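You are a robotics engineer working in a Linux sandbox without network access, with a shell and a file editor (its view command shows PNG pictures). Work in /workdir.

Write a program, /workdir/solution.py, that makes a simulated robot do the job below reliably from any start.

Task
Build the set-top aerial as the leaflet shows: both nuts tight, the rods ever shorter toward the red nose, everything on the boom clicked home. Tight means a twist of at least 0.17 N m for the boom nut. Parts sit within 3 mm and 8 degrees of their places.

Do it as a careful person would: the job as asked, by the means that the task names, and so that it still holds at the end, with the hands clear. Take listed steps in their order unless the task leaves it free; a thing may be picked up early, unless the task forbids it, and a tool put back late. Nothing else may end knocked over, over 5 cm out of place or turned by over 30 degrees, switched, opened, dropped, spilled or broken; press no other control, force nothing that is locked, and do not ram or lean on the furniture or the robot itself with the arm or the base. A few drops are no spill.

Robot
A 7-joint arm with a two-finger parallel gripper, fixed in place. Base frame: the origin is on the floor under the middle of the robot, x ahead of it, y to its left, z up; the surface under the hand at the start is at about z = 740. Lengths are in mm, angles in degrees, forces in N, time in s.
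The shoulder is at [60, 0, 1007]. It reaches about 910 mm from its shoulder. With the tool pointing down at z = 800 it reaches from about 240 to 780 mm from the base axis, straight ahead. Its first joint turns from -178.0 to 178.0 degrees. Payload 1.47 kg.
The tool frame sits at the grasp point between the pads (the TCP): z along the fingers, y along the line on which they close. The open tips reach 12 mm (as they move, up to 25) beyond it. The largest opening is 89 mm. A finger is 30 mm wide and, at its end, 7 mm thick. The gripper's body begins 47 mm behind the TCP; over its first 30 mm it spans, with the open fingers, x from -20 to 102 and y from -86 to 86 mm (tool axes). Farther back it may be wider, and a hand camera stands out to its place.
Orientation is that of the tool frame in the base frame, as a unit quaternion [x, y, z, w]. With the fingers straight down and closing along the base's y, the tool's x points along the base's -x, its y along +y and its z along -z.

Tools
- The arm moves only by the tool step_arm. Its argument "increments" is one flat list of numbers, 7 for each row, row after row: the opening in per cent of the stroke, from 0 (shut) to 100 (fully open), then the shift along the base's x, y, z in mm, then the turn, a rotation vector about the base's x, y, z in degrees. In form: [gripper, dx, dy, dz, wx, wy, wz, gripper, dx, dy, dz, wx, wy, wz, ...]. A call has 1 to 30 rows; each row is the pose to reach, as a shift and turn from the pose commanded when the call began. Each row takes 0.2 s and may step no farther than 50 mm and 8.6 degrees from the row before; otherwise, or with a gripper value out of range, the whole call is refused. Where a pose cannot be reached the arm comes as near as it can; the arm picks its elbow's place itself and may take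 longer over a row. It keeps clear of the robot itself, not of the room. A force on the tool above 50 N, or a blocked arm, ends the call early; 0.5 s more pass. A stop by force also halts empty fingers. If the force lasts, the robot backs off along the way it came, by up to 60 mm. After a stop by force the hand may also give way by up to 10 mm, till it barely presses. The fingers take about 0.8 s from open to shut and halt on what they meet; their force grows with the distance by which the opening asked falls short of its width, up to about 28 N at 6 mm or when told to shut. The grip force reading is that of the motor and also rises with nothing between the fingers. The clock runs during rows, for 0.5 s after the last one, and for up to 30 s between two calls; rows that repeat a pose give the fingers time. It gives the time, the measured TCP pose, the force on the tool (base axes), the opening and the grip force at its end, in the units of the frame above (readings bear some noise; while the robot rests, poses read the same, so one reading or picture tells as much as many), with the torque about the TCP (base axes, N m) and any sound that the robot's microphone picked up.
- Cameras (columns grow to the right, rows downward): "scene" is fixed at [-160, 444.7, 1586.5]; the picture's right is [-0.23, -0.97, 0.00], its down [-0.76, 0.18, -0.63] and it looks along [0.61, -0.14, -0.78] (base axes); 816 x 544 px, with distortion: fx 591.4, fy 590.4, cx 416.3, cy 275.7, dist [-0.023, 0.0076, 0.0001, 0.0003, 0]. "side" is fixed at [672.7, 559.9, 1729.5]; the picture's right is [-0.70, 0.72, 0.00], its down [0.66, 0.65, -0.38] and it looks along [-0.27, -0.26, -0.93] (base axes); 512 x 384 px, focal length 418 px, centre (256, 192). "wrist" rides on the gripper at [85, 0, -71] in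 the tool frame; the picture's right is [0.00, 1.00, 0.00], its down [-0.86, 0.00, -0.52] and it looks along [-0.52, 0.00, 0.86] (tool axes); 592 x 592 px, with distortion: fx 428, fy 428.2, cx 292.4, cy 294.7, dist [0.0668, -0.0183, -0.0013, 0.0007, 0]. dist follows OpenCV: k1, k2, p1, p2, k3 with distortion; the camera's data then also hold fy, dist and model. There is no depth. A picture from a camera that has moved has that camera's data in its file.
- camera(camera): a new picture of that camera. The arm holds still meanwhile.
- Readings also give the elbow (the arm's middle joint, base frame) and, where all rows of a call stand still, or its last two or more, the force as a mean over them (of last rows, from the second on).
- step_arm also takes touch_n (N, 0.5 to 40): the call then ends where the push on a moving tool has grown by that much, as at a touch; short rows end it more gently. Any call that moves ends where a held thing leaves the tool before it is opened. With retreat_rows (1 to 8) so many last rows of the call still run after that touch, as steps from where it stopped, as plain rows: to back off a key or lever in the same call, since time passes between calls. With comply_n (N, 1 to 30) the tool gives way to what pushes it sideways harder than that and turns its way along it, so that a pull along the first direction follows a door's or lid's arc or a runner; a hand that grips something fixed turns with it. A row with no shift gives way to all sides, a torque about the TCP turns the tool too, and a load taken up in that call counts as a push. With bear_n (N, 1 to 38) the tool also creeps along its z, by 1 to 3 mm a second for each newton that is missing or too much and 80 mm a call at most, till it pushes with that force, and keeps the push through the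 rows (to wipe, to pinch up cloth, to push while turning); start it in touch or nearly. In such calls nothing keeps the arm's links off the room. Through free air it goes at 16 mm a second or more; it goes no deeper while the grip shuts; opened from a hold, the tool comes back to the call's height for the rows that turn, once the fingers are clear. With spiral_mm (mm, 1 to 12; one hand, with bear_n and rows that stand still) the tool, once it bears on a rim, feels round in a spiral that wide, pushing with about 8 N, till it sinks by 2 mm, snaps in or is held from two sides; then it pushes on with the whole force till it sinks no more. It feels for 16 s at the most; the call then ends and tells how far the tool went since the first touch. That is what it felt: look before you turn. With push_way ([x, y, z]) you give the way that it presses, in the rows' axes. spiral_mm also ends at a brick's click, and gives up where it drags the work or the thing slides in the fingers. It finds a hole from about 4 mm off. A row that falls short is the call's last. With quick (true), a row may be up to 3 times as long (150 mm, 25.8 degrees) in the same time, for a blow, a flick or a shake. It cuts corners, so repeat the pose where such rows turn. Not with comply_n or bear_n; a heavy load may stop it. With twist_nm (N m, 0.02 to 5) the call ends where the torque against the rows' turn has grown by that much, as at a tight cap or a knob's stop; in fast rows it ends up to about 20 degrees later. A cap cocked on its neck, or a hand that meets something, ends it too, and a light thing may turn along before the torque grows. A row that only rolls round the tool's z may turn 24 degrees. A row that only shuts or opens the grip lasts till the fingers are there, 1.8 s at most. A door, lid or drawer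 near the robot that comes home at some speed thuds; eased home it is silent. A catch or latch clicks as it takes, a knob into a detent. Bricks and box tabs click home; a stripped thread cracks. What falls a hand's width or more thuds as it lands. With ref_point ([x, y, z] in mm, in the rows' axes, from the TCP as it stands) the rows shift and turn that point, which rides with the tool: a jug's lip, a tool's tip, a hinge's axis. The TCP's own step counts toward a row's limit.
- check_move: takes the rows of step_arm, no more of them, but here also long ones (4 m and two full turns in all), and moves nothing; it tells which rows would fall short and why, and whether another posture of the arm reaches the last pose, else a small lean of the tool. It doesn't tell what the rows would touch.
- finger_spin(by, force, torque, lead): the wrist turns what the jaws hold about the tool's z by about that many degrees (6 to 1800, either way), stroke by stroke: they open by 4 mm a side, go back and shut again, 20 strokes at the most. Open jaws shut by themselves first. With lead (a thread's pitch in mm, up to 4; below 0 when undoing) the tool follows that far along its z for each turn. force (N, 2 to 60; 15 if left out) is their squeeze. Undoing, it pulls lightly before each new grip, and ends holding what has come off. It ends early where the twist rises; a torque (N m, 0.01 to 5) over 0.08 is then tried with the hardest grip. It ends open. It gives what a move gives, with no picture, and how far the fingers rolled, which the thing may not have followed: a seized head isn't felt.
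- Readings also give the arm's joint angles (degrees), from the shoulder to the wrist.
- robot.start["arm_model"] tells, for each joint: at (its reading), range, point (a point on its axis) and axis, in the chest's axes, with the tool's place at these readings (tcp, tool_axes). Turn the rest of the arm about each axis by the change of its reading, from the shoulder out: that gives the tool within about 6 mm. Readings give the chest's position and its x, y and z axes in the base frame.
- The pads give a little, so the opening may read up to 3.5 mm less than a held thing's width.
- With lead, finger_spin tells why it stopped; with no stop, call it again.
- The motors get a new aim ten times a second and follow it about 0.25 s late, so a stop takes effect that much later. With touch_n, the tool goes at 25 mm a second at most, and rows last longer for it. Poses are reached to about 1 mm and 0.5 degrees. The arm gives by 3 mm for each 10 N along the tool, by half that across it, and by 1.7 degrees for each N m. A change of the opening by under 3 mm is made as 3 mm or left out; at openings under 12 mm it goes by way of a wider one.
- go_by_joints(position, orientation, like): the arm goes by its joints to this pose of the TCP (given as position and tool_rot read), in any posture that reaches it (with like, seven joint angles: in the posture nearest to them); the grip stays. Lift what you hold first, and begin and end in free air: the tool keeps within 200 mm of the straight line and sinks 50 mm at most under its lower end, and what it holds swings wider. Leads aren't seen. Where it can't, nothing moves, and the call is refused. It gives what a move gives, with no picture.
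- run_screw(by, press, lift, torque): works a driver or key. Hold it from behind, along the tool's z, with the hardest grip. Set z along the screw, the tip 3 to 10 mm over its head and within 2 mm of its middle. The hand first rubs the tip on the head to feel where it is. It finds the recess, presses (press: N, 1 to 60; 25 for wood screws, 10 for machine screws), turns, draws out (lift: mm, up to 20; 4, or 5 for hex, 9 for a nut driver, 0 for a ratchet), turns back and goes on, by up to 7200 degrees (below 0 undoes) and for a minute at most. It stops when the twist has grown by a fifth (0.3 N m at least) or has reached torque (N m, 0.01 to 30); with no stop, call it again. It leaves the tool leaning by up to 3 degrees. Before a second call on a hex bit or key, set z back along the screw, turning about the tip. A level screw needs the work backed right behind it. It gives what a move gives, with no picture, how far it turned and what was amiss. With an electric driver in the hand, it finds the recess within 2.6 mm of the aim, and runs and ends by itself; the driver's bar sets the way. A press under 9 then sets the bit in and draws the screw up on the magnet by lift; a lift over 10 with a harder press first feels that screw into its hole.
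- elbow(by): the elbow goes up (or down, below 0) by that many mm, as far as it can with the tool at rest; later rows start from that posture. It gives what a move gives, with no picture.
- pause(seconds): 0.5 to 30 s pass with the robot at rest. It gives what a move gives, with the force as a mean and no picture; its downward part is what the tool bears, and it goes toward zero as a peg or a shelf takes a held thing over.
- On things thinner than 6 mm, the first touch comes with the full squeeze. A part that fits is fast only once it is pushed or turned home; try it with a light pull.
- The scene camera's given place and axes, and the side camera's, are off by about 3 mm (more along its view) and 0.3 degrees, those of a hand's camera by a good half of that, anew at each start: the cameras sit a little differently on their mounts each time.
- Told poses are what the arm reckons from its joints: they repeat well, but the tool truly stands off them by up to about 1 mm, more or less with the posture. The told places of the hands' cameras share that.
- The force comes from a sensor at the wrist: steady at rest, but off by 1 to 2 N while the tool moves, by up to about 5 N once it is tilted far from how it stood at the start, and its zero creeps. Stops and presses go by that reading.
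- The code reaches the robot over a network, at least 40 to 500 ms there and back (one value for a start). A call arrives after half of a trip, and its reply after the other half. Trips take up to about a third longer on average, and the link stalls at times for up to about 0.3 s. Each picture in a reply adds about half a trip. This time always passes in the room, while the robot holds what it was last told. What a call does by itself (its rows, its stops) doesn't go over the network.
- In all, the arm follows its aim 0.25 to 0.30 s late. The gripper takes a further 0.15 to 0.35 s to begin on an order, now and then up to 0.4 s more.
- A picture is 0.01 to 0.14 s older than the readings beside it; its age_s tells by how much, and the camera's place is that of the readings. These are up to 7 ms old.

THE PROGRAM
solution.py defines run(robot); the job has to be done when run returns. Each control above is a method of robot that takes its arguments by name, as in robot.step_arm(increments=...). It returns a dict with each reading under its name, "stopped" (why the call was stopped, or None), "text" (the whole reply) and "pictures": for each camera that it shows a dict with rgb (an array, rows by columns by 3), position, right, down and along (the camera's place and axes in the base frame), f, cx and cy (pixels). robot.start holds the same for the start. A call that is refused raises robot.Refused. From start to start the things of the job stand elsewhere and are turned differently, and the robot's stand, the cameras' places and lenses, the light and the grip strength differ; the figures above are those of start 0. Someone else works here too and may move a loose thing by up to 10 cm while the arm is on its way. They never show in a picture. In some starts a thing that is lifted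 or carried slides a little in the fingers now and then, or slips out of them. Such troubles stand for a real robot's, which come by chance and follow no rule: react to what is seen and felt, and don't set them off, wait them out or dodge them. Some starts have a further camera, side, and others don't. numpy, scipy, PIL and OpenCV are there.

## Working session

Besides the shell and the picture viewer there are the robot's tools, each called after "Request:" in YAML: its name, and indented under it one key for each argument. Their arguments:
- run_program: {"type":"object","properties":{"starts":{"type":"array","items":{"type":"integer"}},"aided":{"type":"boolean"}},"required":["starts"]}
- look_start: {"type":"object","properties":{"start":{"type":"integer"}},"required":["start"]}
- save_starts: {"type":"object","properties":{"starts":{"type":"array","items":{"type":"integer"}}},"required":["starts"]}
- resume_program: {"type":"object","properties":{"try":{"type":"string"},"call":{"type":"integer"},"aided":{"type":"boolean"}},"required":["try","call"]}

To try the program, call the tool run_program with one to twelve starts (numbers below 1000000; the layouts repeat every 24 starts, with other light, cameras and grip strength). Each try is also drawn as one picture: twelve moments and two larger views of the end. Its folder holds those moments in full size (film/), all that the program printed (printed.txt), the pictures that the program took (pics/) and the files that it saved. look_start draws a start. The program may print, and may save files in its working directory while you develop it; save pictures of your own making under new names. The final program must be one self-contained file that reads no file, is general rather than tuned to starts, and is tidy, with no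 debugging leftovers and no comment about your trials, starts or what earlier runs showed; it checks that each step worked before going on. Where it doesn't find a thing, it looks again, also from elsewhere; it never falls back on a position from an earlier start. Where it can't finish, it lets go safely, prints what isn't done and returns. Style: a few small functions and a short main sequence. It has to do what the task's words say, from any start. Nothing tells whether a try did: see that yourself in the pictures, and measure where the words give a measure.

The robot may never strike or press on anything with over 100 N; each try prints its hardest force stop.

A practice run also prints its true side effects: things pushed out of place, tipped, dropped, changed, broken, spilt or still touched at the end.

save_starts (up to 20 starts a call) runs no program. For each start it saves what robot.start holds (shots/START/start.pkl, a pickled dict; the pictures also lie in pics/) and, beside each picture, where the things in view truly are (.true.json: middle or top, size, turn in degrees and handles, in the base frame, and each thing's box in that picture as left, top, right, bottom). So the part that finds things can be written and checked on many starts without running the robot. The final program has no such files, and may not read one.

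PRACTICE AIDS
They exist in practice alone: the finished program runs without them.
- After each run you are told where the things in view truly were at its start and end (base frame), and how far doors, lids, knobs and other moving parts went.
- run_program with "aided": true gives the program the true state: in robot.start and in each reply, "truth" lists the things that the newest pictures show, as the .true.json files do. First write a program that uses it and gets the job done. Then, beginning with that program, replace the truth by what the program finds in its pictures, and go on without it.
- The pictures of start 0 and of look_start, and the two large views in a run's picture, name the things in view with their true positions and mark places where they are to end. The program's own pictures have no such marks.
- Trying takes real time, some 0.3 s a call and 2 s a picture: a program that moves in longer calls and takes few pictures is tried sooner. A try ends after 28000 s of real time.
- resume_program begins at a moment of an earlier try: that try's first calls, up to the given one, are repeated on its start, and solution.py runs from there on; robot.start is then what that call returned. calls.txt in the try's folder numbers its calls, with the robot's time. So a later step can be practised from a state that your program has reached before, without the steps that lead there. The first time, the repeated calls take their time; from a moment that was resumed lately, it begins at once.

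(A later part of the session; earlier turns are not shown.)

```bash
cd /workdir; wc -l src/*.py dev.py; cat src/a_geometry.py src/b_parts.py
```

```text
  197 src/a_geometry.py
   62 src/b_parts.py
  187 src/c_vision.py
  165 src/d_arm.py
   85 src/e_bench.py
  118 src/f_find.py
  233 src/g_world.py
  196 src/h_plan.py
  261 src/i_work.py
   35 dev.py
 1539 total
"""Builds the set-top aerial: pillars, boom, nuts, terminal box, lid, reflector, rods.

Parts are found by colour and measured by fitting their shapes to the edges in the hand camera's
pictures. Lengths are in mm, angles in degrees; poses are 4 x 4 matrices in the base frame.
"""
import collections
import contextlib
import functools
import itertools
import re

import cv2
import numpy as np
from scipy.spatial import cKDTree
from scipy.spatial.transform import Rotation

X, Y, Z = np.eye(3)


class Setback(Exception):
    """A step went wrong; it can be tried again after a new look."""


# ---------------------------------------------------------------- poses

def shift(*offset):
    pose = np.eye(4)
    pose[:3, 3] = np.ravel(offset)
    return pose


def turn(axis, degrees=1.0):
    pose = np.eye(4)
    pose[:3, :3] = cv2.Rodrigues(np.radians(degrees) * np.asarray(axis, float))[0]
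    return pose


def inv(pose):
    return np.linalg.inv(pose)


def carry(pose, points):
    return np.asarray(points, float) @ pose[:3, :3].T + pose[:3, 3]


def unit(vectors):
    return vectors / (np.linalg.norm(vectors, axis=-1, keepdims=True) + 1e-12)


def norm(vector):
    return float(np.linalg.norm(vector))


def heading(vector):
    return float(np.degrees(np.arctan2(vector[1], vector[0])))


def wrap(degrees):
    return (degrees + 180) % 360 - 180


def angle(a, b):
    return float(np.degrees(np.arccos(np.clip(unit(a) @ unit(b), -1, 1))))


def turn_between(start, end):
    """Rotation vector, in base axes, that takes one pose's attitude to the other's."""
    return Rotation.from_matrix(end[:3, :3] @ start[:3, :3].T).as_rotvec(degrees=True)


def nudge(pose, step, pivot):
    """The pose turned by step[3:] about a point and then shifted by step[:3]."""
    return shift(pivot + step[:3]) @ turn(step[3:]) @ shift(-pivot) @ pose


# ---------------------------------------------------------------- shapes

class Shape:
    """Blocks and cylinders, each (colour, middle, size, cylinder's axis or None), the main one first."""

    def __init__(self, solids, holes=(), bevel=0.6):
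        self.colours = np.array([s[0] for s in solids])
        self.middles = np.array([s[1] for s in solids], float)
        self.halves = np.array([s[2] for s in solids], float) / 2
        self.round = np.array([[s[3] not in (None, k) for k in range(3)] for s in solids])
        self.low = (self.middles - self.halves).min(0)
        self.high = (self.middles + self.halves).max(0)
        self.middle = (self.low + self.high) / 2
        self.core = self.middles[0]
        self.holes, self.bevel = holes, bevel
        self.corners = np.concatenate([self.middles + self.halves * signs
                                       for signs in itertools.product((1, -1), repeat=3)])

    def distances(self, points):
        """Signed distance of each point from each solid."""
        offset = points[:, None] - self.middles
        out = np.abs(offset) - self.halves
        radial = np.sqrt((offset ** 2 * self.round).sum(-1)) - (self.halves * self.round).max(1)
        out = np.where(self.round, -1e6, out)
        radial = np.where(self.round.any(1), radial, -1e6)
        outside = np.sqrt((np.maximum(out, 0) ** 2).sum(-1) + np.maximum(radial, 0) ** 2)
        return outside + np.minimum(np.maximum(out.max(-1), radial), 0)

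    def crossings(self, points, ways, grow):
        """Where each line enters and leaves each solid; it enters after it leaves on a miss."""
        offset, halves = points[:, None] - self.middles, self.halves + grow
        ways = np.where(np.abs(ways) < 1e-9, 1e-9, ways)[:, None]
        one, two = (-halves - offset) / ways, (halves - offset) / ways
        enter, leave = np.minimum(one, two).max(-1), np.maximum(one, two).min(-1)
        a = (ways ** 2 * self.round).sum(-1) + 1e-12
        b = (ways * offset * self.round).sum(-1)
        c = (offset ** 2 * self.round).sum(-1) - (halves * self.round).max(1) ** 2
        root = np.sqrt(np.maximum(b * b - a * c, 0))
        is_round = self.round.any(1)
        return (np.where(is_round, np.maximum(enter, (-b - root) / a), enter),
                np.where(is_round, np.minimum(leave, (-b + root) / a), leave))

    def hides(self, points, eye, grow):
        enter, leave = self.crossings(points, unit(eye - points), grow)
        return ((leave > enter) & (leave > 0)).any(1)

    def cloud(self):
        """Points on the solids' surfaces, at most 4 mm apart."""
        clouds = []
        for middle, half, is_round in zip(self.middles, self.halves, self.round):
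            grid = np.stack(np.meshgrid(*(np.linspace(-1, 1, int(h / 2) + 2 + r) for h, r in zip(half, is_round))), -1)
            grid = grid[np.abs(grid).max(-1) == 1]
            grid[:, is_round] /= np.maximum(np.linalg.norm(grid[:, is_round], axis=1, keepdims=True), 1)
            clouds.append(middle + grid * half)
        return np.concatenate(clouds)

    def edges(self):
        """Samples along the edges: point, tangent, the two faces' normals, radius, solid."""
        rows = []
        for k in range(len(self.middles)):
            rows += self._cylinder_edges(k) if self.round[k].any() else self._block_edges(k)
        for middle, diameter, way in self.holes:
            for out in circle(X, Y, 16):
                rows.append((middle + out * diameter / 2, np.cross(Z, out), way * Z, way * Z, 0, 0))
        point, tangent, one, two, radius, solid = (np.array(c) for c in zip(*rows))
        alike = self.colours == self.colours[solid][:, None]
        alike[np.arange(len(solid)), solid] = False
        joint = np.zeros(len(solid), bool)
        for face in (one, two):
            probe = point + face * (radius[:, None] + 0.3)
            joint |= ((self.distances(probe) < 0.1) & alike).any(1) & face.any(1)
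        return [c[~joint] for c in (point, tangent, one, two, radius, solid)]

    def _block_edges(self, k):
        rows, half = [], self.halves[k] - self.bevel
        for a, b, c in ((X, Y, Z), (Y, Z, X), (Z, X, Y)):
            for one, two in itertools.product((b, -b), (c, -c)):
                rows += [(self.middles[k] + (a * t + one + two) * half, a, one, two, self.bevel, k)
                         for t in spread(half @ a, 2.0)]
        return rows

    def _cylinder_edges(self, k):
        a, b = np.eye(3)[self.round[k]]
        axis = np.cross(a, b)
        radius, half = self.halves[k] @ a, abs(self.halves[k] @ axis)
        rows = []
        for way in (axis, -axis):
            rows += [(self.middles[k] + axis * half * t, way, 0 * X, 0 * X, radius, k)
                     for t in spread(half, 2.0)]
            rows += [(self.middles[k] + way * half + out * radius, np.cross(axis, out), way, out, 0, k)
                     for out in circle(a, b, 32 if radius > 6 else 16)]
        return rows

    def outline(self, eye):
        """The edge samples that an eye sees: point, outward way, tangent, colour, on the rim?"""
        point, tangent, one, two, radius, solid = self.edges
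        sight = unit(eye - point)
        a, b = (one * sight).sum(1), (two * sight).sum(1)
        out = unit(np.cross(tangent, sight))
        out[(out * (one + two)).sum(1) < 0] *= -1
        rim, crease = (a * b <= 0), (a > 0.1) & (b > 0.1)
        point = point + radius[:, None] * np.where(rim[:, None], out, unit(one + two))
        seen = np.flatnonzero(rim | crease)
        seen = seen[~self.hides(point[seen], eye, -0.6 * self.bevel)]
        enter, leave = self.crossings(point[seen] + out[seen] * 0.8, sight[seen], 0)
        colour = self.colours[solid[seen]]
        backed = ((leave > enter) & (self.colours == colour[:, None])).any(1)
        return point[seen], out[seen], tangent[seen], colour, rim[seen] & ~backed


def spread(half, spacing):
    """Even samples of -1..1 for an edge with this half length."""
    count = int(np.clip(2 * half / spacing, 2, 16))
    return (np.arange(count) + 0.5) / count * 2 - 1


def circle(a, b, count):
    return [a * np.cos(t) + b * np.sin(t) for t in np.arange(count) * 2 * np.pi / count]


# ---------------------------------------------------------------- the kit and the hand
# A part's frame has its origin at the middle of its underside, z up and y along its rod or long
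# side; the boom's and the foot's x points toward the nose.

def saddle(top):
    legs = [("black", (0, side * 12.2, 5.35), (17.6, 3.25, 10.7), None) for side in (1, -1)]
    pin = ("black", (0, 0, 7.2), (4, 4, 7), 2)
    return [("black", (0, 0, (10.7 + top) / 2), (17.6, 27.6, top - 10.7), None), *legs, pin]


def bar(length, height, root=13.8):
    end = length / 2 - 5.5
    return [solid for side in (1, -1) for solid in (
        ("metal", (0, side * (root + end) / 2, height), (6.8, end - root, 6.8), 1),
        ("red", (0, side * (end + 2.75), height), (6.8, 5.5, 6.8), 1))]


STUDS = (-111, 111)
SEATS = {"reflector": -175, "box": -143, "rod 260": -81, "rod 240": -49, "rod 220": -17,
         "rod 200": 15, "rod 180": 47, "rod 160": 79, "rod 140": 143, "rod 120": 175}
RODS = {f"rod {length}": length for length in range(260, 100, -20)}
EITHER_WAY_UP = ("pillar", "boom")
PLATE_TOP, STUD_TOP, PILLAR_TOP, BOOM_TOP, BAR_HEIGHT = 14, 83, 40, 14, 17.7
SHAPES = {
    "foot": Shape([("iron", (0, 0, PLATE_TOP / 2), (276, 83, PLATE_TOP), None)]
                  + [("metal", (x, 0, (PLATE_TOP + STUD_TOP) / 2), (5.8, 5.8, STUD_TOP - PLATE_TOP), 2)
                     for x in STUDS], bevel=2.3),
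    "pillar": Shape([("metal", (0, 0, 20), (20.2, 20.2, PILLAR_TOP), 2)], [(Z * PILLAR_TOP, 6.3, 1)]),
    "boom": Shape([("metal", (-2, 0, 7), (376, 20, BOOM_TOP), None), ("red", (190, 0, 7), (8, 20, BOOM_TOP), None)],
                  [(X * x + Z * BOOM_TOP, 6.85 if x in STUDS else 5.05, 1) for x in (*STUDS, *SEATS.values())]),
    "nut": Shape([("blue", (0, 0, 8.35), (25, 25, 8.7), 2), ("blue", (0, 0, 2), (12, 12, 4), 2)], [(Z * 12.7, 6, 1)]),
    "box": Shape([("orange", (0, 0, 24.65), (23.6, 33.6, 16.1), None)] + saddle(16.6)),
    "lid": Shape([("orange", (0, 0, 10.1), (24, 34, 7), None), ("orange", (0, 0, 3.3), (18, 28, 6.6), None)]),
    "reflector": Shape(saddle(30) + bar(270, 22.6) + bar(270, 57.6, 6.75)
                       + [("black", (0, 0, 46.1), (5.6, 13.5, 32.2), None)]),
    **{name: Shape(saddle(24.5) + bar(length, BAR_HEIGHT)) for name, length in RODS.items()},
}

CAMERA = np.eye(4)
CAMERA[:3] = np.transpose([[0, 1, 0], [-0.8565, 0, -0.5161], [-0.5161, 0, 0.8565], [85, 0, -71]])


def tip_reach(gap):
    """How far the finger tips stand out beyond the tool's origin at this opening."""
    return np.sqrt(55 ** 2 - (gap / 2 - 9) ** 2) - 29.8


def finger_solids(gap):
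    half, tip = gap / 2, tip_reach(gap)
    return [("hand", (0, side * (half + out), tip - back), size, None) for side in (1, -1)
            for out, back, size in ((3.5, 20.5, (31, 7, 41)), (10.75, 25.5, (18, 7.5, 31)),
                                    (16, 48, (28, 22, 14)), (26, 63, (28, 48, 18)))]


@functools.cache
def hand_shape(gap):
    return Shape(finger_solids(gap) + [
        ("hand", (5, 0, -66), (54, 104, 38), None), ("hand", (0, 0, -120), (80, 104, 70), None),
        ("hand", (-44.5, 0, -104.5), (25, 36, 37), None), ("hand", (92, 0, -86), (36, 32, 36), None),
        ("hand", (58, 0, -112), (44, 30, 26), None), ("hand", (0, 0, -225), (90, 90, 140), 2)])
```

```bash
cd /workdir; cat src/c_vision.py src/d_arm.py
```

```text
# ---------------------------------------------------------------- pictures

def soft(value, edge, width):
    return np.clip((value - edge) / width + 0.5, 0, 1)


class View:
    """One picture with its camera's pose and, once balanced, a map of each part colour."""

    def __init__(self, picture, fingers):
        self.told = np.eye(4)
        self.told[:3] = np.transpose([picture[k] for k in ("right", "down", "along", "position")])
        self.told[:3, :3] = Rotation.from_matrix(self.told[:3, :3]).as_matrix()
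        self.pose = self.told
        self.focal = np.array([picture["f"], picture.get("fy", picture["f"])], float)
        self.centre = np.array([picture["cx"], picture["cy"]], float)
        self.dist = np.array(picture.get("dist", np.zeros(5)), float)
        self.rgb = cv2.GaussianBlur(picture["rgb"].astype(np.float32), (0, 0), 0.7)
        self.size = np.array(self.rgb.shape[1::-1])
        self.fingers = fingers
        self.maps = {}

    @property
    def eye(self):
        return self.pose[:3, 3]

    def clear(self):
        """The pixels that the fingers leave free."""
        mask = np.ones(self.size[::-1], np.uint8)
        corners = self.pixels(carry(self.pose @ inv(CAMERA), self.fingers.corners)).reshape(8, -1, 2)
        for solid in np.moveaxis(corners, 1, 0):
            cv2.fillConvexPoly(mask, cv2.convexHull(solid.astype(np.int32)), 0)
        return cv2.erode(mask, np.ones((9, 9))) > 0

    def tones(self):
        """Warmth, greenness and lightness of each pixel, as logarithms."""
        red, green, blue = np.moveaxis(np.log(self.rgb + 2), -1, 0)
        return np.dstack([red - blue, green - (red + blue) / 2, (red + green + blue) / 3])

    def board_tone(self):
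        """The tone of the largest light blue-grey area, or None."""
        tones = self.tones()[::6, ::6].reshape(-1, 3)
        bluish = tones[(np.abs(tones - (0, 0.06, 4.6)) < (0.28, 0.09, 0.8)).all(1)]
        if len(bluish) < 150:
            return None
        near = (np.abs(bluish[::12, None] - bluish) < (0.06, 0.04, 0.3)).all(2)
        return np.median(bluish[near[near.sum(1).argmax()]], 0)

    def balance(self, board_tone):
        """Makes the colour maps, relative to the board's colour; returns that as seen here."""
        tones = self.tones()
        sample = tones[::4, ::4].reshape(-1, 3)
        alike = (np.abs(sample - board_tone) < (0.09, 0.05, 0.9)).all(1)
        if alike.mean() > 0.02:
            board_tone = np.array([*board_tone[:2], np.median(sample[alike, 2])])
        warm, green, light = np.moveaxis((tones - board_tone).astype(np.float32), -1, 0)
        grey = soft(warm, 0.12, 0.12) * soft(-warm, -0.47, 0.12) * soft(-green, -0.08, 0.08)
        self.maps = {
            "red": soft(-green, 0.3, 0.15) * soft(warm, 0.6, 0.2),
            "orange": soft(warm, 1.15, 0.3) * soft(green, -0.25, 0.1),
            "blue": soft(-warm, 0.42, 0.2),
            "black": soft(-light, 0.42, 0.2) * soft(warm, 0.08, 0.12) * soft(-warm, -0.75, 0.2)
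            * soft(-green, -0.1, 0.1),
            "iron": grey * soft(-light, -0.1, 0.2),
            "metal": np.maximum(grey * soft(light, -0.3, 0.2), soft(light, 0.5, 0.2) * soft(-warm, -0.45, 0.1)),
            "board": soft(-np.abs(warm), -0.14, 0.1) * soft(-np.abs(green), -0.1, 0.08)
            * soft(-light, -0.45, 0.2),
            "wood": soft(warm, 0.55, 0.1) * soft(-warm, -1.1, 0.2) * soft(green, -0.1, 0.1) * soft(light, -0.4, 0.2),
        }
        return board_tone

    def pixels(self, points):
        local = (np.asarray(points, float) - self.eye) @ self.pose[:3, :3]
        x, y = np.moveaxis(np.clip(local[..., :2] / np.maximum(local[..., 2:], 1), -1.4, 1.4), -1, 0)
        k1, k2, p1, p2, k3 = self.dist
        r2 = x * x + y * y
        gain = 1 + r2 * (k1 + r2 * (k2 + r2 * k3))
        bent = [x * gain + 2 * p1 * x * y + p2 * (r2 + 2 * x * x),
                y * gain + 2 * p2 * x * y + p1 * (r2 + 2 * y * y)]
        return np.stack(bent, -1) * self.focal + self.centre

    def rays(self, pixels):
        matrix = np.array([[self.focal[0], 0, self.centre[0]], [0, self.focal[1], self.centre[1]], Z])
        flat = cv2.undistortPoints(np.reshape(pixels, (-1, 1, 2)).astype(float), matrix, self.dist)[:, 0]
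        return unit(np.c_[flat, np.ones(len(flat))] @ self.pose[:3, :3].T)

    def at_height(self, pixels, z):
        rays = self.rays(pixels)
        return self.eye + rays * (z - self.eye[2]) / np.minimum(rays[:, 2:], -0.05)

    def shows(self, points, margin=4):
        """Which points lie in the picture and not behind the fingers."""
        pixels = self.pixels(points)
        shown = ((pixels > margin) & (pixels < self.size - 1 - margin)).all(1)
        if shown.any():
            to_tool = CAMERA @ inv(self.pose)
            shown[shown] = ~self.fingers.hides(carry(to_tool, points[shown]), CAMERA[:3, 3], 0.8)
        return shown

    def read(self, image, pixels):
        grid = np.asarray(pixels, np.float32).reshape(len(pixels), -1, 2)
        values = cv2.remap(image, grid, None, cv2.INTER_LINEAR, borderMode=cv2.BORDER_REPLICATE)
        return values.reshape(np.shape(pixels)[:-1] + image.shape[2:])


# ---------------------------------------------------------------- fitting shapes to pictures

def match_edges(view, shape, pose, reach, others=()):
    """Looks up to `reach` pixels across each edge of a shape for that edge in the picture.

    Gives the samples' points, their normals in the picture, the offsets found, how sure each is
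    and which samples lie on the shape's rim.
    """
    point, out, tangent, colour, rim = shape.outline(carry(inv(pose), view.eye))
    point = carry(pose, point)
    keep = view.shows(point) & (rim if reach > 3 else True)
    for other in others:
        if keep.any():
            back = inv(other.pose)
            keep[keep] = ~other.shape.hides(carry(back, point[keep]), carry(back, view.eye), 0.5)
    if keep.sum() < 6:
        return None
    point, colour, rim = point[keep], colour[keep], rim[keep]
    pixel = view.pixels(point)
    along = unit(view.pixels(point + tangent[keep] @ pose[:3, :3].T * 0.1) - pixel)
    normal = along[:, ::-1] * (1, -1)
    normal[((view.pixels(point + out[keep] @ pose[:3, :3].T * 0.1) - pixel) * normal).sum(1) < 0] *= -1
    steps = np.arange(-reach - 3, reach + 3.1, 0.5)
    line = pixel[:, None] + steps[:, None] * normal[:, None]
    lines = np.stack([line - 1.2 * along[:, None], line, line + 1.2 * along[:, None]], 2)
    inside = np.zeros(line.shape[:2])
    for name in np.unique(colour):
        inside[colour == name] = view.read(view.maps[name], lines[colour == name]).mean(2)
    drop = sum(inside[:, 6 - k:-6 - k] - inside[:, 6 + k:len(steps) - 6 + k] for k in (2, 4, 6)) / 3
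    offsets = steps[6:-6]
    if reach > 3:
        response = np.maximum(drop, 0) * (1 - 0.5 * (offsets / reach) ** 2)
        sure = response.max(1) ** 2
    else:
        rgb = np.sqrt(view.read(view.rgb, lines).mean(2))
        response = np.linalg.norm(rgb[:, 7:-5] - rgb[:, 5:-7], axis=2)
        response *= np.where(rim[:, None], 0.3 + soft(drop, 0.25, 0.4), 1)
        sure = np.clip((response.max(1) - 0.15) / 0.5, 0, 1) * np.where(rim, 1, 0.5)
    best = np.clip(response.argmax(1), 1, len(offsets) - 2)
    before, peak, after = (response[np.arange(len(best)), best + k] for k in (-1, 0, 1))
    sure = sure * (peak >= np.maximum(before, after))
    found = offsets[best] + 0.25 * np.clip((after - before) / (2 * peak - before - after + 1e-9), -1, 1)
    agree = np.where(rim, inside[:, len(steps) // 2 - 4], np.nan)
    return point, normal, found, sure, agree


def pixel_slopes(view, points, normals, pivot):
    """How far points move along their picture normals per mm and degree of a rigid step."""
    pixel = view.pixels(points)
    slope = np.stack([((view.pixels(points + 0.1 * a) - pixel) * normals).sum(1) for a in (X, Y, Z)], 1) * 10
    return np.c_[slope, np.radians(np.cross(points - pivot, slope))]


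def fit(shape, guess, views, slack, reaches, others=(), axes=np.eye(4)):
    """Moves a shape from a guess till its edges lie on those in the views.

    `slack` tells how far it is likely to be off: three shifts and three turns along the axes.
    Gives the pose and a score from 0 to 1.
    """
    frame = np.kron(np.eye(2), axes[:3, :3])
    pose, moved, prior = guess, np.zeros(6), frame / np.square(slack) @ frame.T
    for reach in reaches:
        pivot = carry(pose, shape.middle)
        found = [(view, match_edges(view, shape, pose, reach, others)) for view in views]
        found = [(pixel_slopes(view, *match[:2], pivot), *match[2:]) for view, match in found if match]
        if not found:
            return guess, 0.0
        slopes, offsets, sure, agree = (np.concatenate(column) for column in zip(*found))
        step, noise = np.zeros(6), max(reach / 3, 0.5)
        for width in (3 * noise, 2 * noise, noise, noise):
            left = offsets - slopes @ step
            weighted = slopes.T * sure / (1 + (left / width) ** 2) ** 2 / (3 * noise) ** 2
            step = np.linalg.solve(weighted @ slopes + prior, weighted @ offsets - prior @ moved)
        pose, moved = nudge(pose, step, pivot), moved + step
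    rim = ~np.isnan(agree)
    if rim.sum() < 12:
        return pose, 0.0
    on_edge = np.minimum(2 * sure, 1) * np.exp(-(offsets - slopes @ step) ** 2 / 2)
    return pose, float(np.mean(on_edge[rim] * (0.3 + 0.7 * agree[rim])))


# ---------------------------------------------------------------- the arm

JOINT_ROOM = np.array([[5, 5, 5, 42, 60, 105, 20], [5, 5, 5, 8, 60, 25, 20]])


def pose_of(reading):
    pose = shift(reading["position"])
    pose[:3, :3] = Rotation.from_quat(reading["tool_rot"]).as_matrix()
    return pose


def opening(gap):
    """A gap between the fingers in per cent of their stroke."""
    return float(np.clip(gap / 0.889, 0, 100))


def down(yaw):
    """The tool pointing straight down, its camera on the side opposite to this heading."""
    return turn(Z, yaw) @ np.diag([-1.0, 1, -1, 1])


class Kinematics:
    """Tells the joint angles for a pose of the tool, with the elbow upright."""

    def __init__(self, start):
        model, chest = start["arm_model"], shift(start["chest position"])
        chest[:3, :3] = np.transpose(start["chest axes"])
        self.zero, self.limits = np.array(model["at"]), np.array(model["range"])
        self.points, self.axes = carry(chest, model["point"]), unit(np.array(model["axis"]) @ chest[:3, :3].T)
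        self.tool = shift(model["tcp"])
        self.tool[:3, :3] = Rotation.from_matrix(np.transpose(model["tool_axes"])).as_matrix()
        self.tool, self.shoulder = chest @ self.tool, self.points[1]

    def forward(self, joints):
        """The tool's pose, and its motion per degree of each joint."""
        pose, points, axes = np.eye(4), [], []
        for point, axis, degrees in zip(self.points, self.axes, joints - self.zero):
            points.append(carry(pose, point))
            axes.append(pose[:3, :3] @ axis)
            step = turn(axis, degrees)
            step[:3, 3] = point - step[:3, :3] @ point
            pose = pose @ step
        pose = pose @ self.tool
        return pose, np.c_[np.radians(np.cross(axes, pose[:3, 3] - points)), axes].T

    def solve(self, pose):
        """Joint angles with room to spare on all sides, or None."""
        bearing = heading(pose[:3, 3] - 200 * pose[:3, 2] - self.shoulder)
        joints = np.array([bearing, 20, 0, 100, 0, 80, 0.0])
        joints[6] = heading(self.forward(joints)[0][:3, :3].T @ pose[:3, 0])
        free, weight = [0, 1, 3, 4, 5, 6], np.array([1, 1, 1, 4, 4, 4])
        for _ in range(25):
            reached, slopes = self.forward(joints)
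            error = np.r_[pose[:3, 3] - reached[:3, 3], turn_between(reached, pose)] * weight
            if norm(error) < 0.5:
                joints[6] = wrap(joints[6])
                inside = (joints > self.limits[:, 0] + JOINT_ROOM[0]) & (joints < self.limits[:, 1] - JOINT_ROOM[1])
                return joints if inside.all() else None
            slopes = slopes[:, free] * weight[:, None]
            step = np.linalg.solve(slopes.T @ slopes + 0.02 * np.eye(6), slopes.T @ error)
            joints[free] += step * min(1, 25 / np.abs(step).max())
        return None


def between(start, end, pace):
    """Poses along the straight way from one pose to another, at most `pace` mm and 8 degrees apart."""
    step = np.r_[end[:3, 3] - start[:3, 3], turn_between(start, end)]
    count = int(np.ceil(max(norm(step[:3]) / pace, norm(step[3:]) / 8) - 0.001))
    return [nudge(start, step * (k + 1) / count, start[:3, 3]) for k in range(count)]


class Arm:
    """Moves the tool through poses and keeps the latest readings."""

    def __init__(self, robot):
        self.robot, self.kinematics = robot, Kinematics(robot.start)
        self.reading, self.aim, self.opening = robot.start, pose_of(robot.start), 100
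        self.load, self.sounds = np.zeros((0, 3)), []

    @property
    def pose(self):
        return pose_of(self.reading)

    @property
    def gap(self):
        return self.reading["finger_gap"]

    @property
    def force(self):
        return np.array(self.reading.get("mean force", self.reading["force"]))

    def call(self, control, **arguments):
        """Runs a control that ends wherever it ends."""
        self.reading = getattr(self.robot, control)(**arguments)
        self.aim = self.pose
        self.sounds += re.findall(r"[a-z]+", str(self.reading.get("heard", "")))
        return self.reading

    def rows(self, poses, **options):
        """Runs one row for each pose; tells why that was stopped, if it was."""
        steps = [[self.opening, *(pose[:3, 3] - self.aim[:3, 3]), *turn_between(self.aim, pose)] for pose in poses]
        self.call("step_arm", increments=np.round(steps, 3).ravel().tolist(), **options)
        if not self.reading["stopped"] and "bear_n" not in options and "comply_n" not in options:
            self.aim = poses[-1]
        return self.reading["stopped"]

    def move(self, *stations, pace=45, **options):
        """Goes in straight lines through the stations; tells why that was stopped, if it was."""
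        poses = [pose for a, b in zip((self.aim, *stations), stations) for pose in between(a, b, pace)]
        for first in range(0, len(poses), 20):
            if stopped := self.rows(poses[first:first + 20], **options):
                return stopped
        return None

    def fingers(self, gap):
        """Opens or shuts the fingers where the tool stands."""
        self.opening = opening(gap)
        self.rows([self.aim] * 3)

    def bearing(self, point):
        return heading(point - self.kinematics.shoulder)

    def reaches(self, pose):
        return self.kinematics.solve(pose) is not None

    def raised(self, pose, height):
        """The pose lifted, if need be, till the hand and what it holds are above a height."""
        lowest = carry(pose, np.r_[hand_shape(20).corners, hand_shape(89).corners, self.load])[:, 2].min()
        return shift(Z * max(height - lowest, 0)) @ pose

    def follow(self, *stations, **options):
        """Goes to each station in turn, where nothing should be in the way."""
        for station in stations:
            if self.move(station, **options) or norm(self.pose[:3, 3] - station[:3, 3]) > 5:
                raise Setback("the hand was stopped on its way")

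    def overhead(self, pose, height):
        """A reachable pose over this one, above a height, with its joint angles; or None."""
        above = self.raised(pose, height)
        inward = shift(-8 * unit((pose[:3, 3] - self.kinematics.shoulder) * (1, 1, 0)))
        for _ in range(6):
            if (joints := self.kinematics.solve(above)) is not None:
                return above, joints
            above = inward @ above
        return None

    def travel(self, target, height):
        """Goes to a pose by a way that stays above a height and within the joints' ranges."""
        if not (goal := self.overhead(target, height)):
            raise Setback("a pose is out of reach")
        self.follow((self.overhead(self.aim, height) or [self.raised(self.aim, height)])[0])
        (above, end), start = goal, np.array(self.reading["joint angles"])
        count = int(np.abs(end - start).max() / 25) + 1
        way = [self.kinematics.forward(start + (end - start) * k / count)[0] for k in range(1, count)]
        if self.move(*(self.raised(pose, height) for pose in way), above):
            raise Setback("the hand was stopped on its way")
        if abs(self.reading["joint angles"][4] - end[4]) > 12:
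            with contextlib.suppress(self.robot.Refused):
                self.call("elbow", by=60)
        self.follow(target)

    def picture(self):
        return View(self.robot.camera(camera="wrist")["pictures"]["wrist"], Shape(finger_solids(self.gap)))
```

```bash
cd /workdir; cat src/e_bench.py src/f_find.py src/g_world.py
```

```text
# ---------------------------------------------------------------- the work table

CELL = 3
SURROUND = 130
TABLE, BOARD_THICKNESS, BATTEN = 740, 8, 8
GROUND = np.stack(np.meshgrid(np.arange(-300, 1000, CELL), np.arange(-900, 1000, CELL)), -1).astype(float)


def at_level(points, z):
    return np.concatenate([points[..., :2], np.full(points.shape[:-1] + (1,), float(z))], -1)


def colour_at(views, colour, points):
    """How much of a colour each view shows at each point; nan where it doesn't show the point."""
    flat = points.reshape(-1, 3)
    amounts = np.full((len(views), len(flat)), np.nan, np.float32)
    for amount, view in zip(amounts, views):
        pixels = np.rint(view.pixels(flat)).astype(int)
        shown = ((pixels >= 0) & (pixels < view.size)).all(1)
        columns, rows = pixels[shown].T
        amount[shown] = np.where(view.clear[rows, columns], view.maps[colour][rows, columns], np.nan)
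    return amounts.reshape(len(views), *points.shape[:-1])


def agreed(views, colour, points):
    """How far the views agree that these points have a colour."""
    amounts = colour_at(views, colour, points)
    return np.nansum(amounts, 0) / (np.isfinite(amounts).sum(0) + 0.3)


def disc(diameter):
    return cv2.getStructuringElement(cv2.MORPH_ELLIPSE, (int(diameter / CELL) | 1,) * 2)


def largest_patch(mask):
    count, labels, stats, _ = cv2.connectedComponentsWithStats(mask.astype(np.uint8))
    return (labels == 1 + stats[1:, cv2.CC_STAT_AREA].argmax()) if count > 1 else mask > 0


def rectangle(points, z):
    """The pose, x along the longer side, and the half sides of the rectangle round points."""
    middle, sides, yaw = cv2.minAreaRect(points[:, :2].astype(np.float32))
    return shift(*middle, z) @ turn(Z, yaw + 90 * (sides[1] > sides[0])), np.sort(sides)[::-1] / 2


class Board:
    """The blue board that the kit lies on; its y points away from the robot."""

    def __init__(self, views, top):
        seen = np.nan_to_num(colour_at(views, "board", at_level(GROUND, top))).max(0) > 0.7
        seen = cv2.morphologyEx(seen.view(np.uint8), cv2.MORPH_OPEN, disc(12))
        seen = cv2.morphologyEx(cv2.morphologyEx(seen, cv2.MORPH_CLOSE, disc(36)), cv2.MORPH_OPEN, disc(60))
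        if not seen.any():
            raise Setback("the board is not in sight")
        self.pose, self.half = rectangle(GROUND[largest_patch(seen)], 0)
        self.pose = self.pose @ turn(Z, 180 * (self.pose[:2, 1] @ self.pose[:2, 3] < 0))
        self.top = top

    def overhang(self, points):
        """How far points lie outside the board's rim; below 0 inside."""
        return (np.abs(carry(inv(self.pose), points)[..., :2]) - self.half).max(-1)

    def floor(self, points):
        return self.top - BOARD_THICKNESS * (self.overhang(points) > 0)

    def area(self, margin, spacing=CELL):
        """A grid of points over the board and so far round it."""
        x, y = (np.arange(-half - margin, half + margin + 1, spacing) for half in self.half)
        return carry(self.pose, np.stack(np.meshgrid(x, y, self.top), -1)[:, :, 0])


def lookouts(arm, point, distance, bearings):
    """For each bearing, counted from the arm's, a reachable pose whose camera faces the point."""
    poses = []
    for bearing in bearings:
        for lean in (0, -15, 15, -30):
            attitude = down(arm.bearing(point) + bearing) @ turn(Y, lean)
            camera = attitude @ CAMERA
            pose = shift(point - distance * camera[:3, 2] - camera[:3, 3]) @ attitude
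            if arm.reaches(pose):
                poses.append(pose)
                break
    return poses


# ---------------------------------------------------------------- where parts may be

def caps(views, board):
    """The places of small red patches, where their rays from several views meet."""
    rays, owners = [], []
    for k, view in enumerate(views):
        _, _, stats, centres = cv2.connectedComponentsWithStats(((view.maps["red"] > 0.5) & view.clear).view(np.uint8))
        centres = centres[1:][stats[1:, cv2.CC_STAT_AREA] >= 8]
        if len(centres):
            near = board.overhang(view.at_height(centres, board.top + 14)) < SURROUND
            rays += list(view.rays(centres)[near])
            owners += [k] * near.sum()
    rays, owners = np.reshape(rays, (-1, 3)), np.array(owners, int)
    eyes, heights = np.array([view.eye for view in views])[owners], np.arange(-6.0, 124)
    found = []
    for eye, ray in zip(eyes, rays):
        points = eye + ray * ((board.top + heights - eye[2]) / ray[2])[:, None]
        near = np.maximum(1 - (np.cross(points[:, None] - eyes, rays) ** 2).sum(2) / 3.5 ** 2, 0)
        votes = sum(near[:, owners == k].max(1) for k in set(owners)) - np.abs(heights - 14) / 200
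        found.append((votes.max(), points[votes.argmax()]))
    return distinct(found, 6)


def distinct(rated_points, spacing):
    """The best of (rating, point) pairs that lie some way apart, best first."""
    kept = []
    for _, point in sorted(rated_points, key=lambda pair: -pair[0]):
        if all(norm(point - other) > spacing for other in kept):
            kept.append(point)
    return kept


def lumps(views, colour, board, width):
    """The middles of lumps of a colour about this wide, at any height."""
    area, found = board.area(SURROUND), []
    for z in board.top + np.array([0, 9, 19, 29, 45, 65, 78, 92]):
        level = agreed(views, colour, at_level(area, z)).astype(np.float32)
        inner, outer = (cv2.GaussianBlur(level, (0, 0), width / CELL * k) for k in (0.25, 0.9))
        rating = inner - outer
        peaks = (rating == cv2.dilate(rating, disc(width))) & (inner > 0.55) & (rating > 0.2)
        found += zip(inner[peaks] + rating[peaks], at_level(area[peaks], z))
    return distinct(found, width)


def along(origin, way):
    """A pose whose y points this way and whose x is level."""
    pose, across = shift(origin), unit(np.cross(way, Z))
    pose[:3, :3] = np.transpose([across, unit(way), np.cross(across, unit(way))])
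    return pose


def bar_guesses(name, views, board, known):
    length, height = (270, 22.6) if name == "reflector" else (RODS[name], BAR_HEIGHT)
    for one, two in itertools.combinations(caps(views, board), 2):
        if abs(norm(two - one) - (length - 5.5)) < 5:
            line = one + (two - one) * np.r_[0.06:0.36:8j, 0.64:0.94:8j][:, None]
            if agreed(views, "metal", line).mean() > 0.4:
                for roll in (0, 90, 180, 270):
                    yield along((one + two) / 2, two - one) @ turn(Y, roll) @ shift(0, 0, -height)


def boom_guesses(name, views, board, known):
    ways = np.array([turn(Z, yaw) @ turn(Y, pitch) for yaw in range(0, 360, 2) for pitch in (0, -5, 5)])
    stripe = np.stack(np.meshgrid(np.linspace(-365, -20, 12), (0, -19, 19), 0), -1).reshape(3, 12, 3)
    found = []
    for nose in caps(views, board):
        metal = agreed(views, "metal", nose + np.einsum("wij,skj->wski", ways[:, :3, :3], stripe)).mean(2)
        rating = metal[:, 0] - metal[:, 1:].mean(1)
        found.append((rating.max(), shift(nose) @ ways[rating.argmax()]))
    for _, pose in sorted(found, key=lambda pair: -pair[0])[:3]:
        yield from (pose @ turn(X, roll) @ shift(-190, 0, -9) for roll in (0, 90))


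def foot_guesses(name, views, board, known):
    area = board.area(0)
    dark = agreed(views, "iron", at_level(area, board.top + PLATE_TOP)) > 0.5
    dark = cv2.morphologyEx(dark.view(np.uint8), cv2.MORPH_CLOSE, disc(9))
    patch = largest_patch(cv2.morphologyEx(dark, cv2.MORPH_OPEN, disc(45)))
    if patch.any():
        yield rectangle(area[patch], board.top)[0]


def lump_guesses(name, views, board, known):
    shape = SHAPES[name]
    if shape.round[0].any():
        attitudes = [turn(X, roll) for roll in ((0,) if name in EITHER_WAY_UP else (0, 180))]
        attitudes += [turn(Z, yaw) @ turn(Y, 90) for yaw in range(0, 360, 30)]
    else:
        attitudes = [turn(Z, yaw) @ turn(X, roll) for roll in (0, 180) for yaw in range(0, 180, 30)]
        attitudes += [turn(Z, yaw) @ turn(axis, 90) for axis in (X, Y) for yaw in range(0, 360, 30)]
    middles = lumps(views, shape.colours[0], board, 22)
    for middle in [point for point in middles if not any(part.covers(point, 3) for part in known)][:6]:
        yield from (shift(middle) @ attitude @ shift(-shape.core) for attitude in attitudes)


def guesses(name, views, board, known):
    """Rough poses of a part that the views suggest, leaving out the places of known parts."""
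    finder = {"foot": foot_guesses, "boom": boom_guesses, "reflector": bar_guesses}.get(name, lump_guesses)
    poses = (bar_guesses if name in RODS else finder)(name, views, board, known)
    return [pose for pose in poses if not any(part.covers(carry(pose, SHAPES[name].core), 1) for part in known)]


def closest(views, point, count):
    """The views that show a point from the least distance."""
    showing = [view for view in views if view.shows(point[None], 25)[0]]
    return sorted(showing or views, key=lambda view: norm(view.eye - point))[:count]


def levelled(shape, pose, floors):
    """The pose laid flat on one of the floors, if it nearly lies so; else None."""
    up = pose[:3, np.abs(pose[2, :3]).argmax()]
    up, middle = up * np.sign(up[2]), carry(pose, shape.middle)
    flat = nudge(pose, np.r_[0, 0, 0, unit(np.cross(up, Z)) * angle(up, Z)], middle)
    drops = np.asarray(floors) - carry(flat, shape.cloud)[:, 2].min()
    flat = shift(Z * drops[np.abs(drops).argmin()]) @ flat
    return flat if np.abs(carry(flat, shape.corners) - carry(pose, shape.corners))[:, 2].max() < 4.5 else None


# ---------------------------------------------------------------- what is known of the scene

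ROUGH = (8, 8, 8, 15, 15, 20)
ON_FLOOR = (4, 4, 0.05, 0.01, 0.01, 6)
FINE = (3, 2, 1.5, 1.5)
CLOSE = (12, 8, 5, 3, 2.5, 2, 2)
GOOD_FIT = 0.25


class Part:
    def __init__(self, name):
        self.name, self.shape = name, SHAPES[name]
        self.pose, self.flat, self.doubted, self.mounted = None, False, False, name == "foot"

    @property
    def place(self):
        return carry(self.pose, self.shape.core)

    @property
    def cloud(self):
        return carry(self.pose, self.shape.cloud)

    def covers(self, point, margin):
        return self.shape.distances(carry(inv(self.pose), [point])).min() < margin


class Scene:
    """The parts and the board, measured with the hand camera."""

    def __init__(self, arm):
        self.arm, self.board, self.tone, self.in_hand = arm, None, None, None
        self.mounting, self.fixtures = np.eye(4), np.zeros((0, 3))
        self.parts = [Part(name) for name in ("foot", "boom", "reflector", *RODS, "box", "lid",
                                              "nut", "nut", "pillar", "pillar")]

    def named(self, name):
        return [part for part in self.parts if part.name == name]

    def known(self, but=()):
        return [part for part in self.parts if part.pose is not None and part not in (*but, self.in_hand)]

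    def near(self, point, but):
        """The known parts that might hide something at a point."""
        return [part for part in self.known(but) if part.covers(point, 70)]

    def detect(self, parts, views):
        """Looks for parts anywhere in the views; those that aren't found are left without a pose."""
        for part in parts:
            part.pose, part.doubted = None, False
        for name in dict.fromkeys(part.name for part in parts):
            shape, tried = SHAPES[name], []
            for guess in guesses(name, views, self.board, self.known()):
                tried.append(fit(shape, guess, closest(views, carry(guess, shape.core), 3), ROUGH, (10, 6, 4, 2.5)))
            tried.sort(key=lambda pair: -pair[1])
            for part in (part for part in parts if part.name == name):
                free = [pose for pose, _ in tried
                        if not any(other.covers(carry(pose, shape.core), 2) for other in self.known())]
                fits = [self.measure(part, pose, views) for pose in free[:5]]
                pose, score, flat = max(fits, key=lambda result: result[1], default=(None, 0, False))
                part.pose, part.flat, part.score = (pose if score > GOOD_FIT else None), flat, score

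    def measure(self, part, guess, views):
        """Fits a part in several views; gives its pose, the score and whether it lies flat."""
        place = carry(guess, part.shape.core)
        views, others = closest(views, place, 5), self.near(place, [part])
        pose, score = fit(part.shape, guess, views, ROUGH, (4, *FINE), others)
        floors = self.board.top + np.array([0, BATTEN if part.name == "boom" else -BOARD_THICKNESS])
        if (flat := levelled(part.shape, pose, floors)) is not None:
            flat, flat_score = fit(part.shape, flat, views, ON_FLOOR, FINE, others)
            if flat_score > 0.7 * score:
                return flat, max(score, flat_score), True
        return pose, score, False

    def calibrate(self, views):
        """Finds how the camera sits on the hand, by making all views agree on the parts."""
        parts = self.known()
        slack = np.concatenate([(3, 3, 3, 0.3, 0.3, 0.3), *[ON_FLOOR if part.flat else ROUGH for part in parts],
                                *[(0.3, 0.3, 0.3, 0.08, 0.08, 0.08)] * len(views)])
        state, first = np.zeros(len(slack)), 6 + 6 * len(parts)
        for reach in (4, 3, 2, 2, 1.5, 1.5):
            normal, pull = np.diag(slack ** -2.0), -state / slack ** 2
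            for (i, part), (j, view) in itertools.product(enumerate(parts), enumerate(views)):
                if match := match_edges(view, part.shape, part.pose, reach, self.near(part.place, [part])):
                    points, normals, offsets, sure, _ = match
                    eye = -pixel_slopes(view, points, normals, view.eye)
                    slopes = np.c_[eye[:, :3] @ view.pose[:3, :3], eye[:, 3:] @ view.pose[:3, :3],
                                   pixel_slopes(view, points, normals, part.place), eye]
                    index = np.r_[0:6, 6 + 6 * i:12 + 6 * i, first + 6 * j:first + 6 * j + 6]
                    weighted = slopes.T * sure / (1 + (offsets / (reach / 2)) ** 2) ** 2 / 2
                    normal[np.ix_(index, index)] += weighted @ slopes
                    pull[index] += weighted @ offsets
            step = np.linalg.solve(normal, pull)
            state += step
            self.mounting = shift(state[:3]) @ turn(state[3:6])
            for part, move in zip(parts, step[6:first].reshape(-1, 6)):
                part.pose = nudge(part.pose, move, part.place)
            for view, stray in zip(views, state[first:].reshape(-1, 6)):
                view.pose = nudge(view.told @ self.mounting, stray, view.told[:3, 3])

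    @property
    def ceiling(self):
        """The height above which the hand can go anywhere."""
        tops = [carry(part.pose, part.shape.corners)[:, 2].max() for part in self.known()]
        return max(tops + [self.board.top + STUD_TOP]) + 15

    def look(self):
        view = self.arm.picture()
        view.pose = view.told @ self.mounting
        self.tone = view.balance(self.tone)
        return view

    def look_at(self, point, distance, bearings, most=3):
        views = []
        for pose in lookouts(self.arm, point, distance, bearings)[:most]:
            self.arm.travel(pose, self.ceiling + 20)
            views.append(self.look())
        return views

    def sweep(self, distance, bearings):
        """Views of the whole board and what is round it."""
        return [view for k, x in enumerate((-0.78, 0, 0.78)) for view in self.look_at(
            carry(self.board.pose, (x * self.board.half[0], 0, self.board.top)), distance, bearings[::(-1) ** k])]

    def search(self, parts):
        """Looks for parts round their last places, and then everywhere from new sides."""
        places, views = [part.place for part in parts if part.pose is not None], []
        for place in places:
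            views += self.look_at(place, 330, (-50, -310, -180, -100, -260))
        for distance, bearings in ((400, (-45, -315)), (340, (-110, -250)), (460, (-25, -180, -335)), (0, ())):
            if views:
                self.detect(parts, views)
            if not (parts := [part for part in parts if part.pose is None]) or not bearings:
                return
            views += self.sweep(distance, bearings)

    def refresh(self, part, view):
        """Measures a part anew from close by; the rest of the aerial goes with a mounted part."""
        slack = (3, 3, 0.4, 0.05, 0.05, 3) if part.flat else (3, 3, 1, 2, 2, 3)
        pose, score = fit(part.shape, part.pose, [view], slack, CLOSE, self.near(part.place, [part]) + self.held())
        moved = norm(carry(pose, part.shape.core) - part.place)
        NOTE("refresh", part.name, round(score, 2), (carry(pose, part.shape.core) - part.place).round(2), turn_between(part.pose, pose).round(2))
        if score < GOOD_FIT or moved > 6:
            part.doubted = True
            raise Setback(f"the {part.name} is not where it was")
        change = pose @ inv(part.pose)
        for other in self.known():
            if other is part or (part.mounted and other.mounted):
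                other.pose = change @ other.pose

    def held(self):
        return [self.in_hand] if self.in_hand else []

    def measure_hold(self, hold, view):
        """Where the held part is in the tool's frame; it may have slid in the fingers."""
        tool, shape = view.told @ inv(CAMERA), self.in_hand.shape
        firm, slid = (fit(shape, tool @ hold, [view], slack, reaches, axes=tool) for slack, reaches in (
            ((1.5, 1, 0.7, 0.1, 0.3, 0.1), CLOSE), ((6, 1, 6, 0.3, 12, 0.3), (24, 16, *CLOSE))))
        apart = np.abs(carry(firm[0], shape.corners) - carry(slid[0], shape.corners)).max()
        pose, score = slid if apart > 1.5 and slid[1] > firm[1] + 0.03 else firm
        NOTE("hold", self.in_hand.name, *((round(r[1], 2), (inv(tool) @ r[0] - hold)[:3, 3].round(2), turn_between(hold, inv(tool) @ r[0]).round(1)) for r in (firm, slid)))
        if score < GOOD_FIT:
            raise Setback("it does not sit in the fingers as it should")
        self.in_hand.pose = pose
        return inv(tool) @ pose

    def note_fixtures(self, views):
        """Notes the board's rim and the wooden battens on it as things to keep clear of."""
        area = self.board.area(0)
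        wood = agreed(views, "wood", area + Z * BATTEN) > 0.5
        wood = cv2.morphologyEx(wood.view(np.uint8), cv2.MORPH_OPEN, disc(9)) > 0
        inside = self.board.overhang(area)
        self.fixtures = np.r_[area[wood & (inside < -10)] + Z * BATTEN, area[inside > -CELL / 2 - 1]]

    def find_board(self):
        """Finds the board from the first picture and a look round from high above it."""
        arm, shoulder = self.arm, self.arm.kinematics.shoulder
        views, place = [View(arm.robot.start["pictures"]["wrist"], Shape(finger_solids(arm.gap)))], arm.pose[:3, 3]
        self.tone = views[0].board_tone()
        if self.tone is not None:
            views[0].balance(self.tone)
            with contextlib.suppress(Setback):
                place = Board(views, TABLE).pose[:3, 3]
        out = (place - shoulder) * (1, 1, 0)
        place = at_level(shoulder + unit(out) * np.clip(norm(out), 350, 520), TABLE + 350)
        poses = [shift(place) @ down(arm.bearing(place) + bearing) for bearing in (-60, -180, -300)]
        with contextlib.suppress(arm.robot.Refused):
            arm.call("go_by_joints", position=place.tolist(), like=arm.kinematics.solve(poses[0]).tolist(),
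                     orientation=Rotation.from_matrix(poses[0][:3, :3]).as_quat().tolist())
        for pose in poses:
            arm.travel(pose, TABLE + 200)
            views.append(arm.picture())
        tones = [tone for view in views if (tone := view.board_tone()) is not None]
        if not tones:
            raise Setback("the board is not in sight")
        self.tone = np.median(tones, 0)
        for view in views:
            view.balance(self.tone)
        self.board = Board(views, TABLE + BOARD_THICKNESS)
        return views

    def feel_board(self):
        """Touches a bare spot of the board to learn its height."""
        arm, spot = self.arm, Room(self, None).spots[0]
        pose = shift(spot + Z * tip_reach(20)) @ down(arm.bearing(spot) - 180)
        arm.opening = opening(20)
        arm.travel(shift(Z * 12) @ pose, self.ceiling)
        arm.move(shift(Z * -12) @ pose, pace=2, touch_n=3)
        rise = arm.pose[2, 3] - pose[2, 3]
        NOTE("board", rise)
        arm.follow(shift(Z * 20) @ arm.aim)
        if abs(rise) < 4:
            self.board.top += rise
            for part in self.known():
                part.pose = shift(Z * rise) @ part.pose

    def survey(self):
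        """Finds the board and the parts, and calibrates the camera on them."""
        views = self.find_board()
        for _ in range(2):
            length = self.board.half[0]
            views += self.sweep(380, (-305, -55))
            self.board = Board(views, self.board.top)
            if self.board.half[0] < length + 25:
                break
        self.detect(self.parts, views)
        self.note_fixtures(views)
        self.feel_board()
        self.calibrate(views)
        self.detect([part for part in self.parts if not part.flat], views)
        if missing := [part for part in self.parts if part.pose is None]:
            self.search(missing)
```

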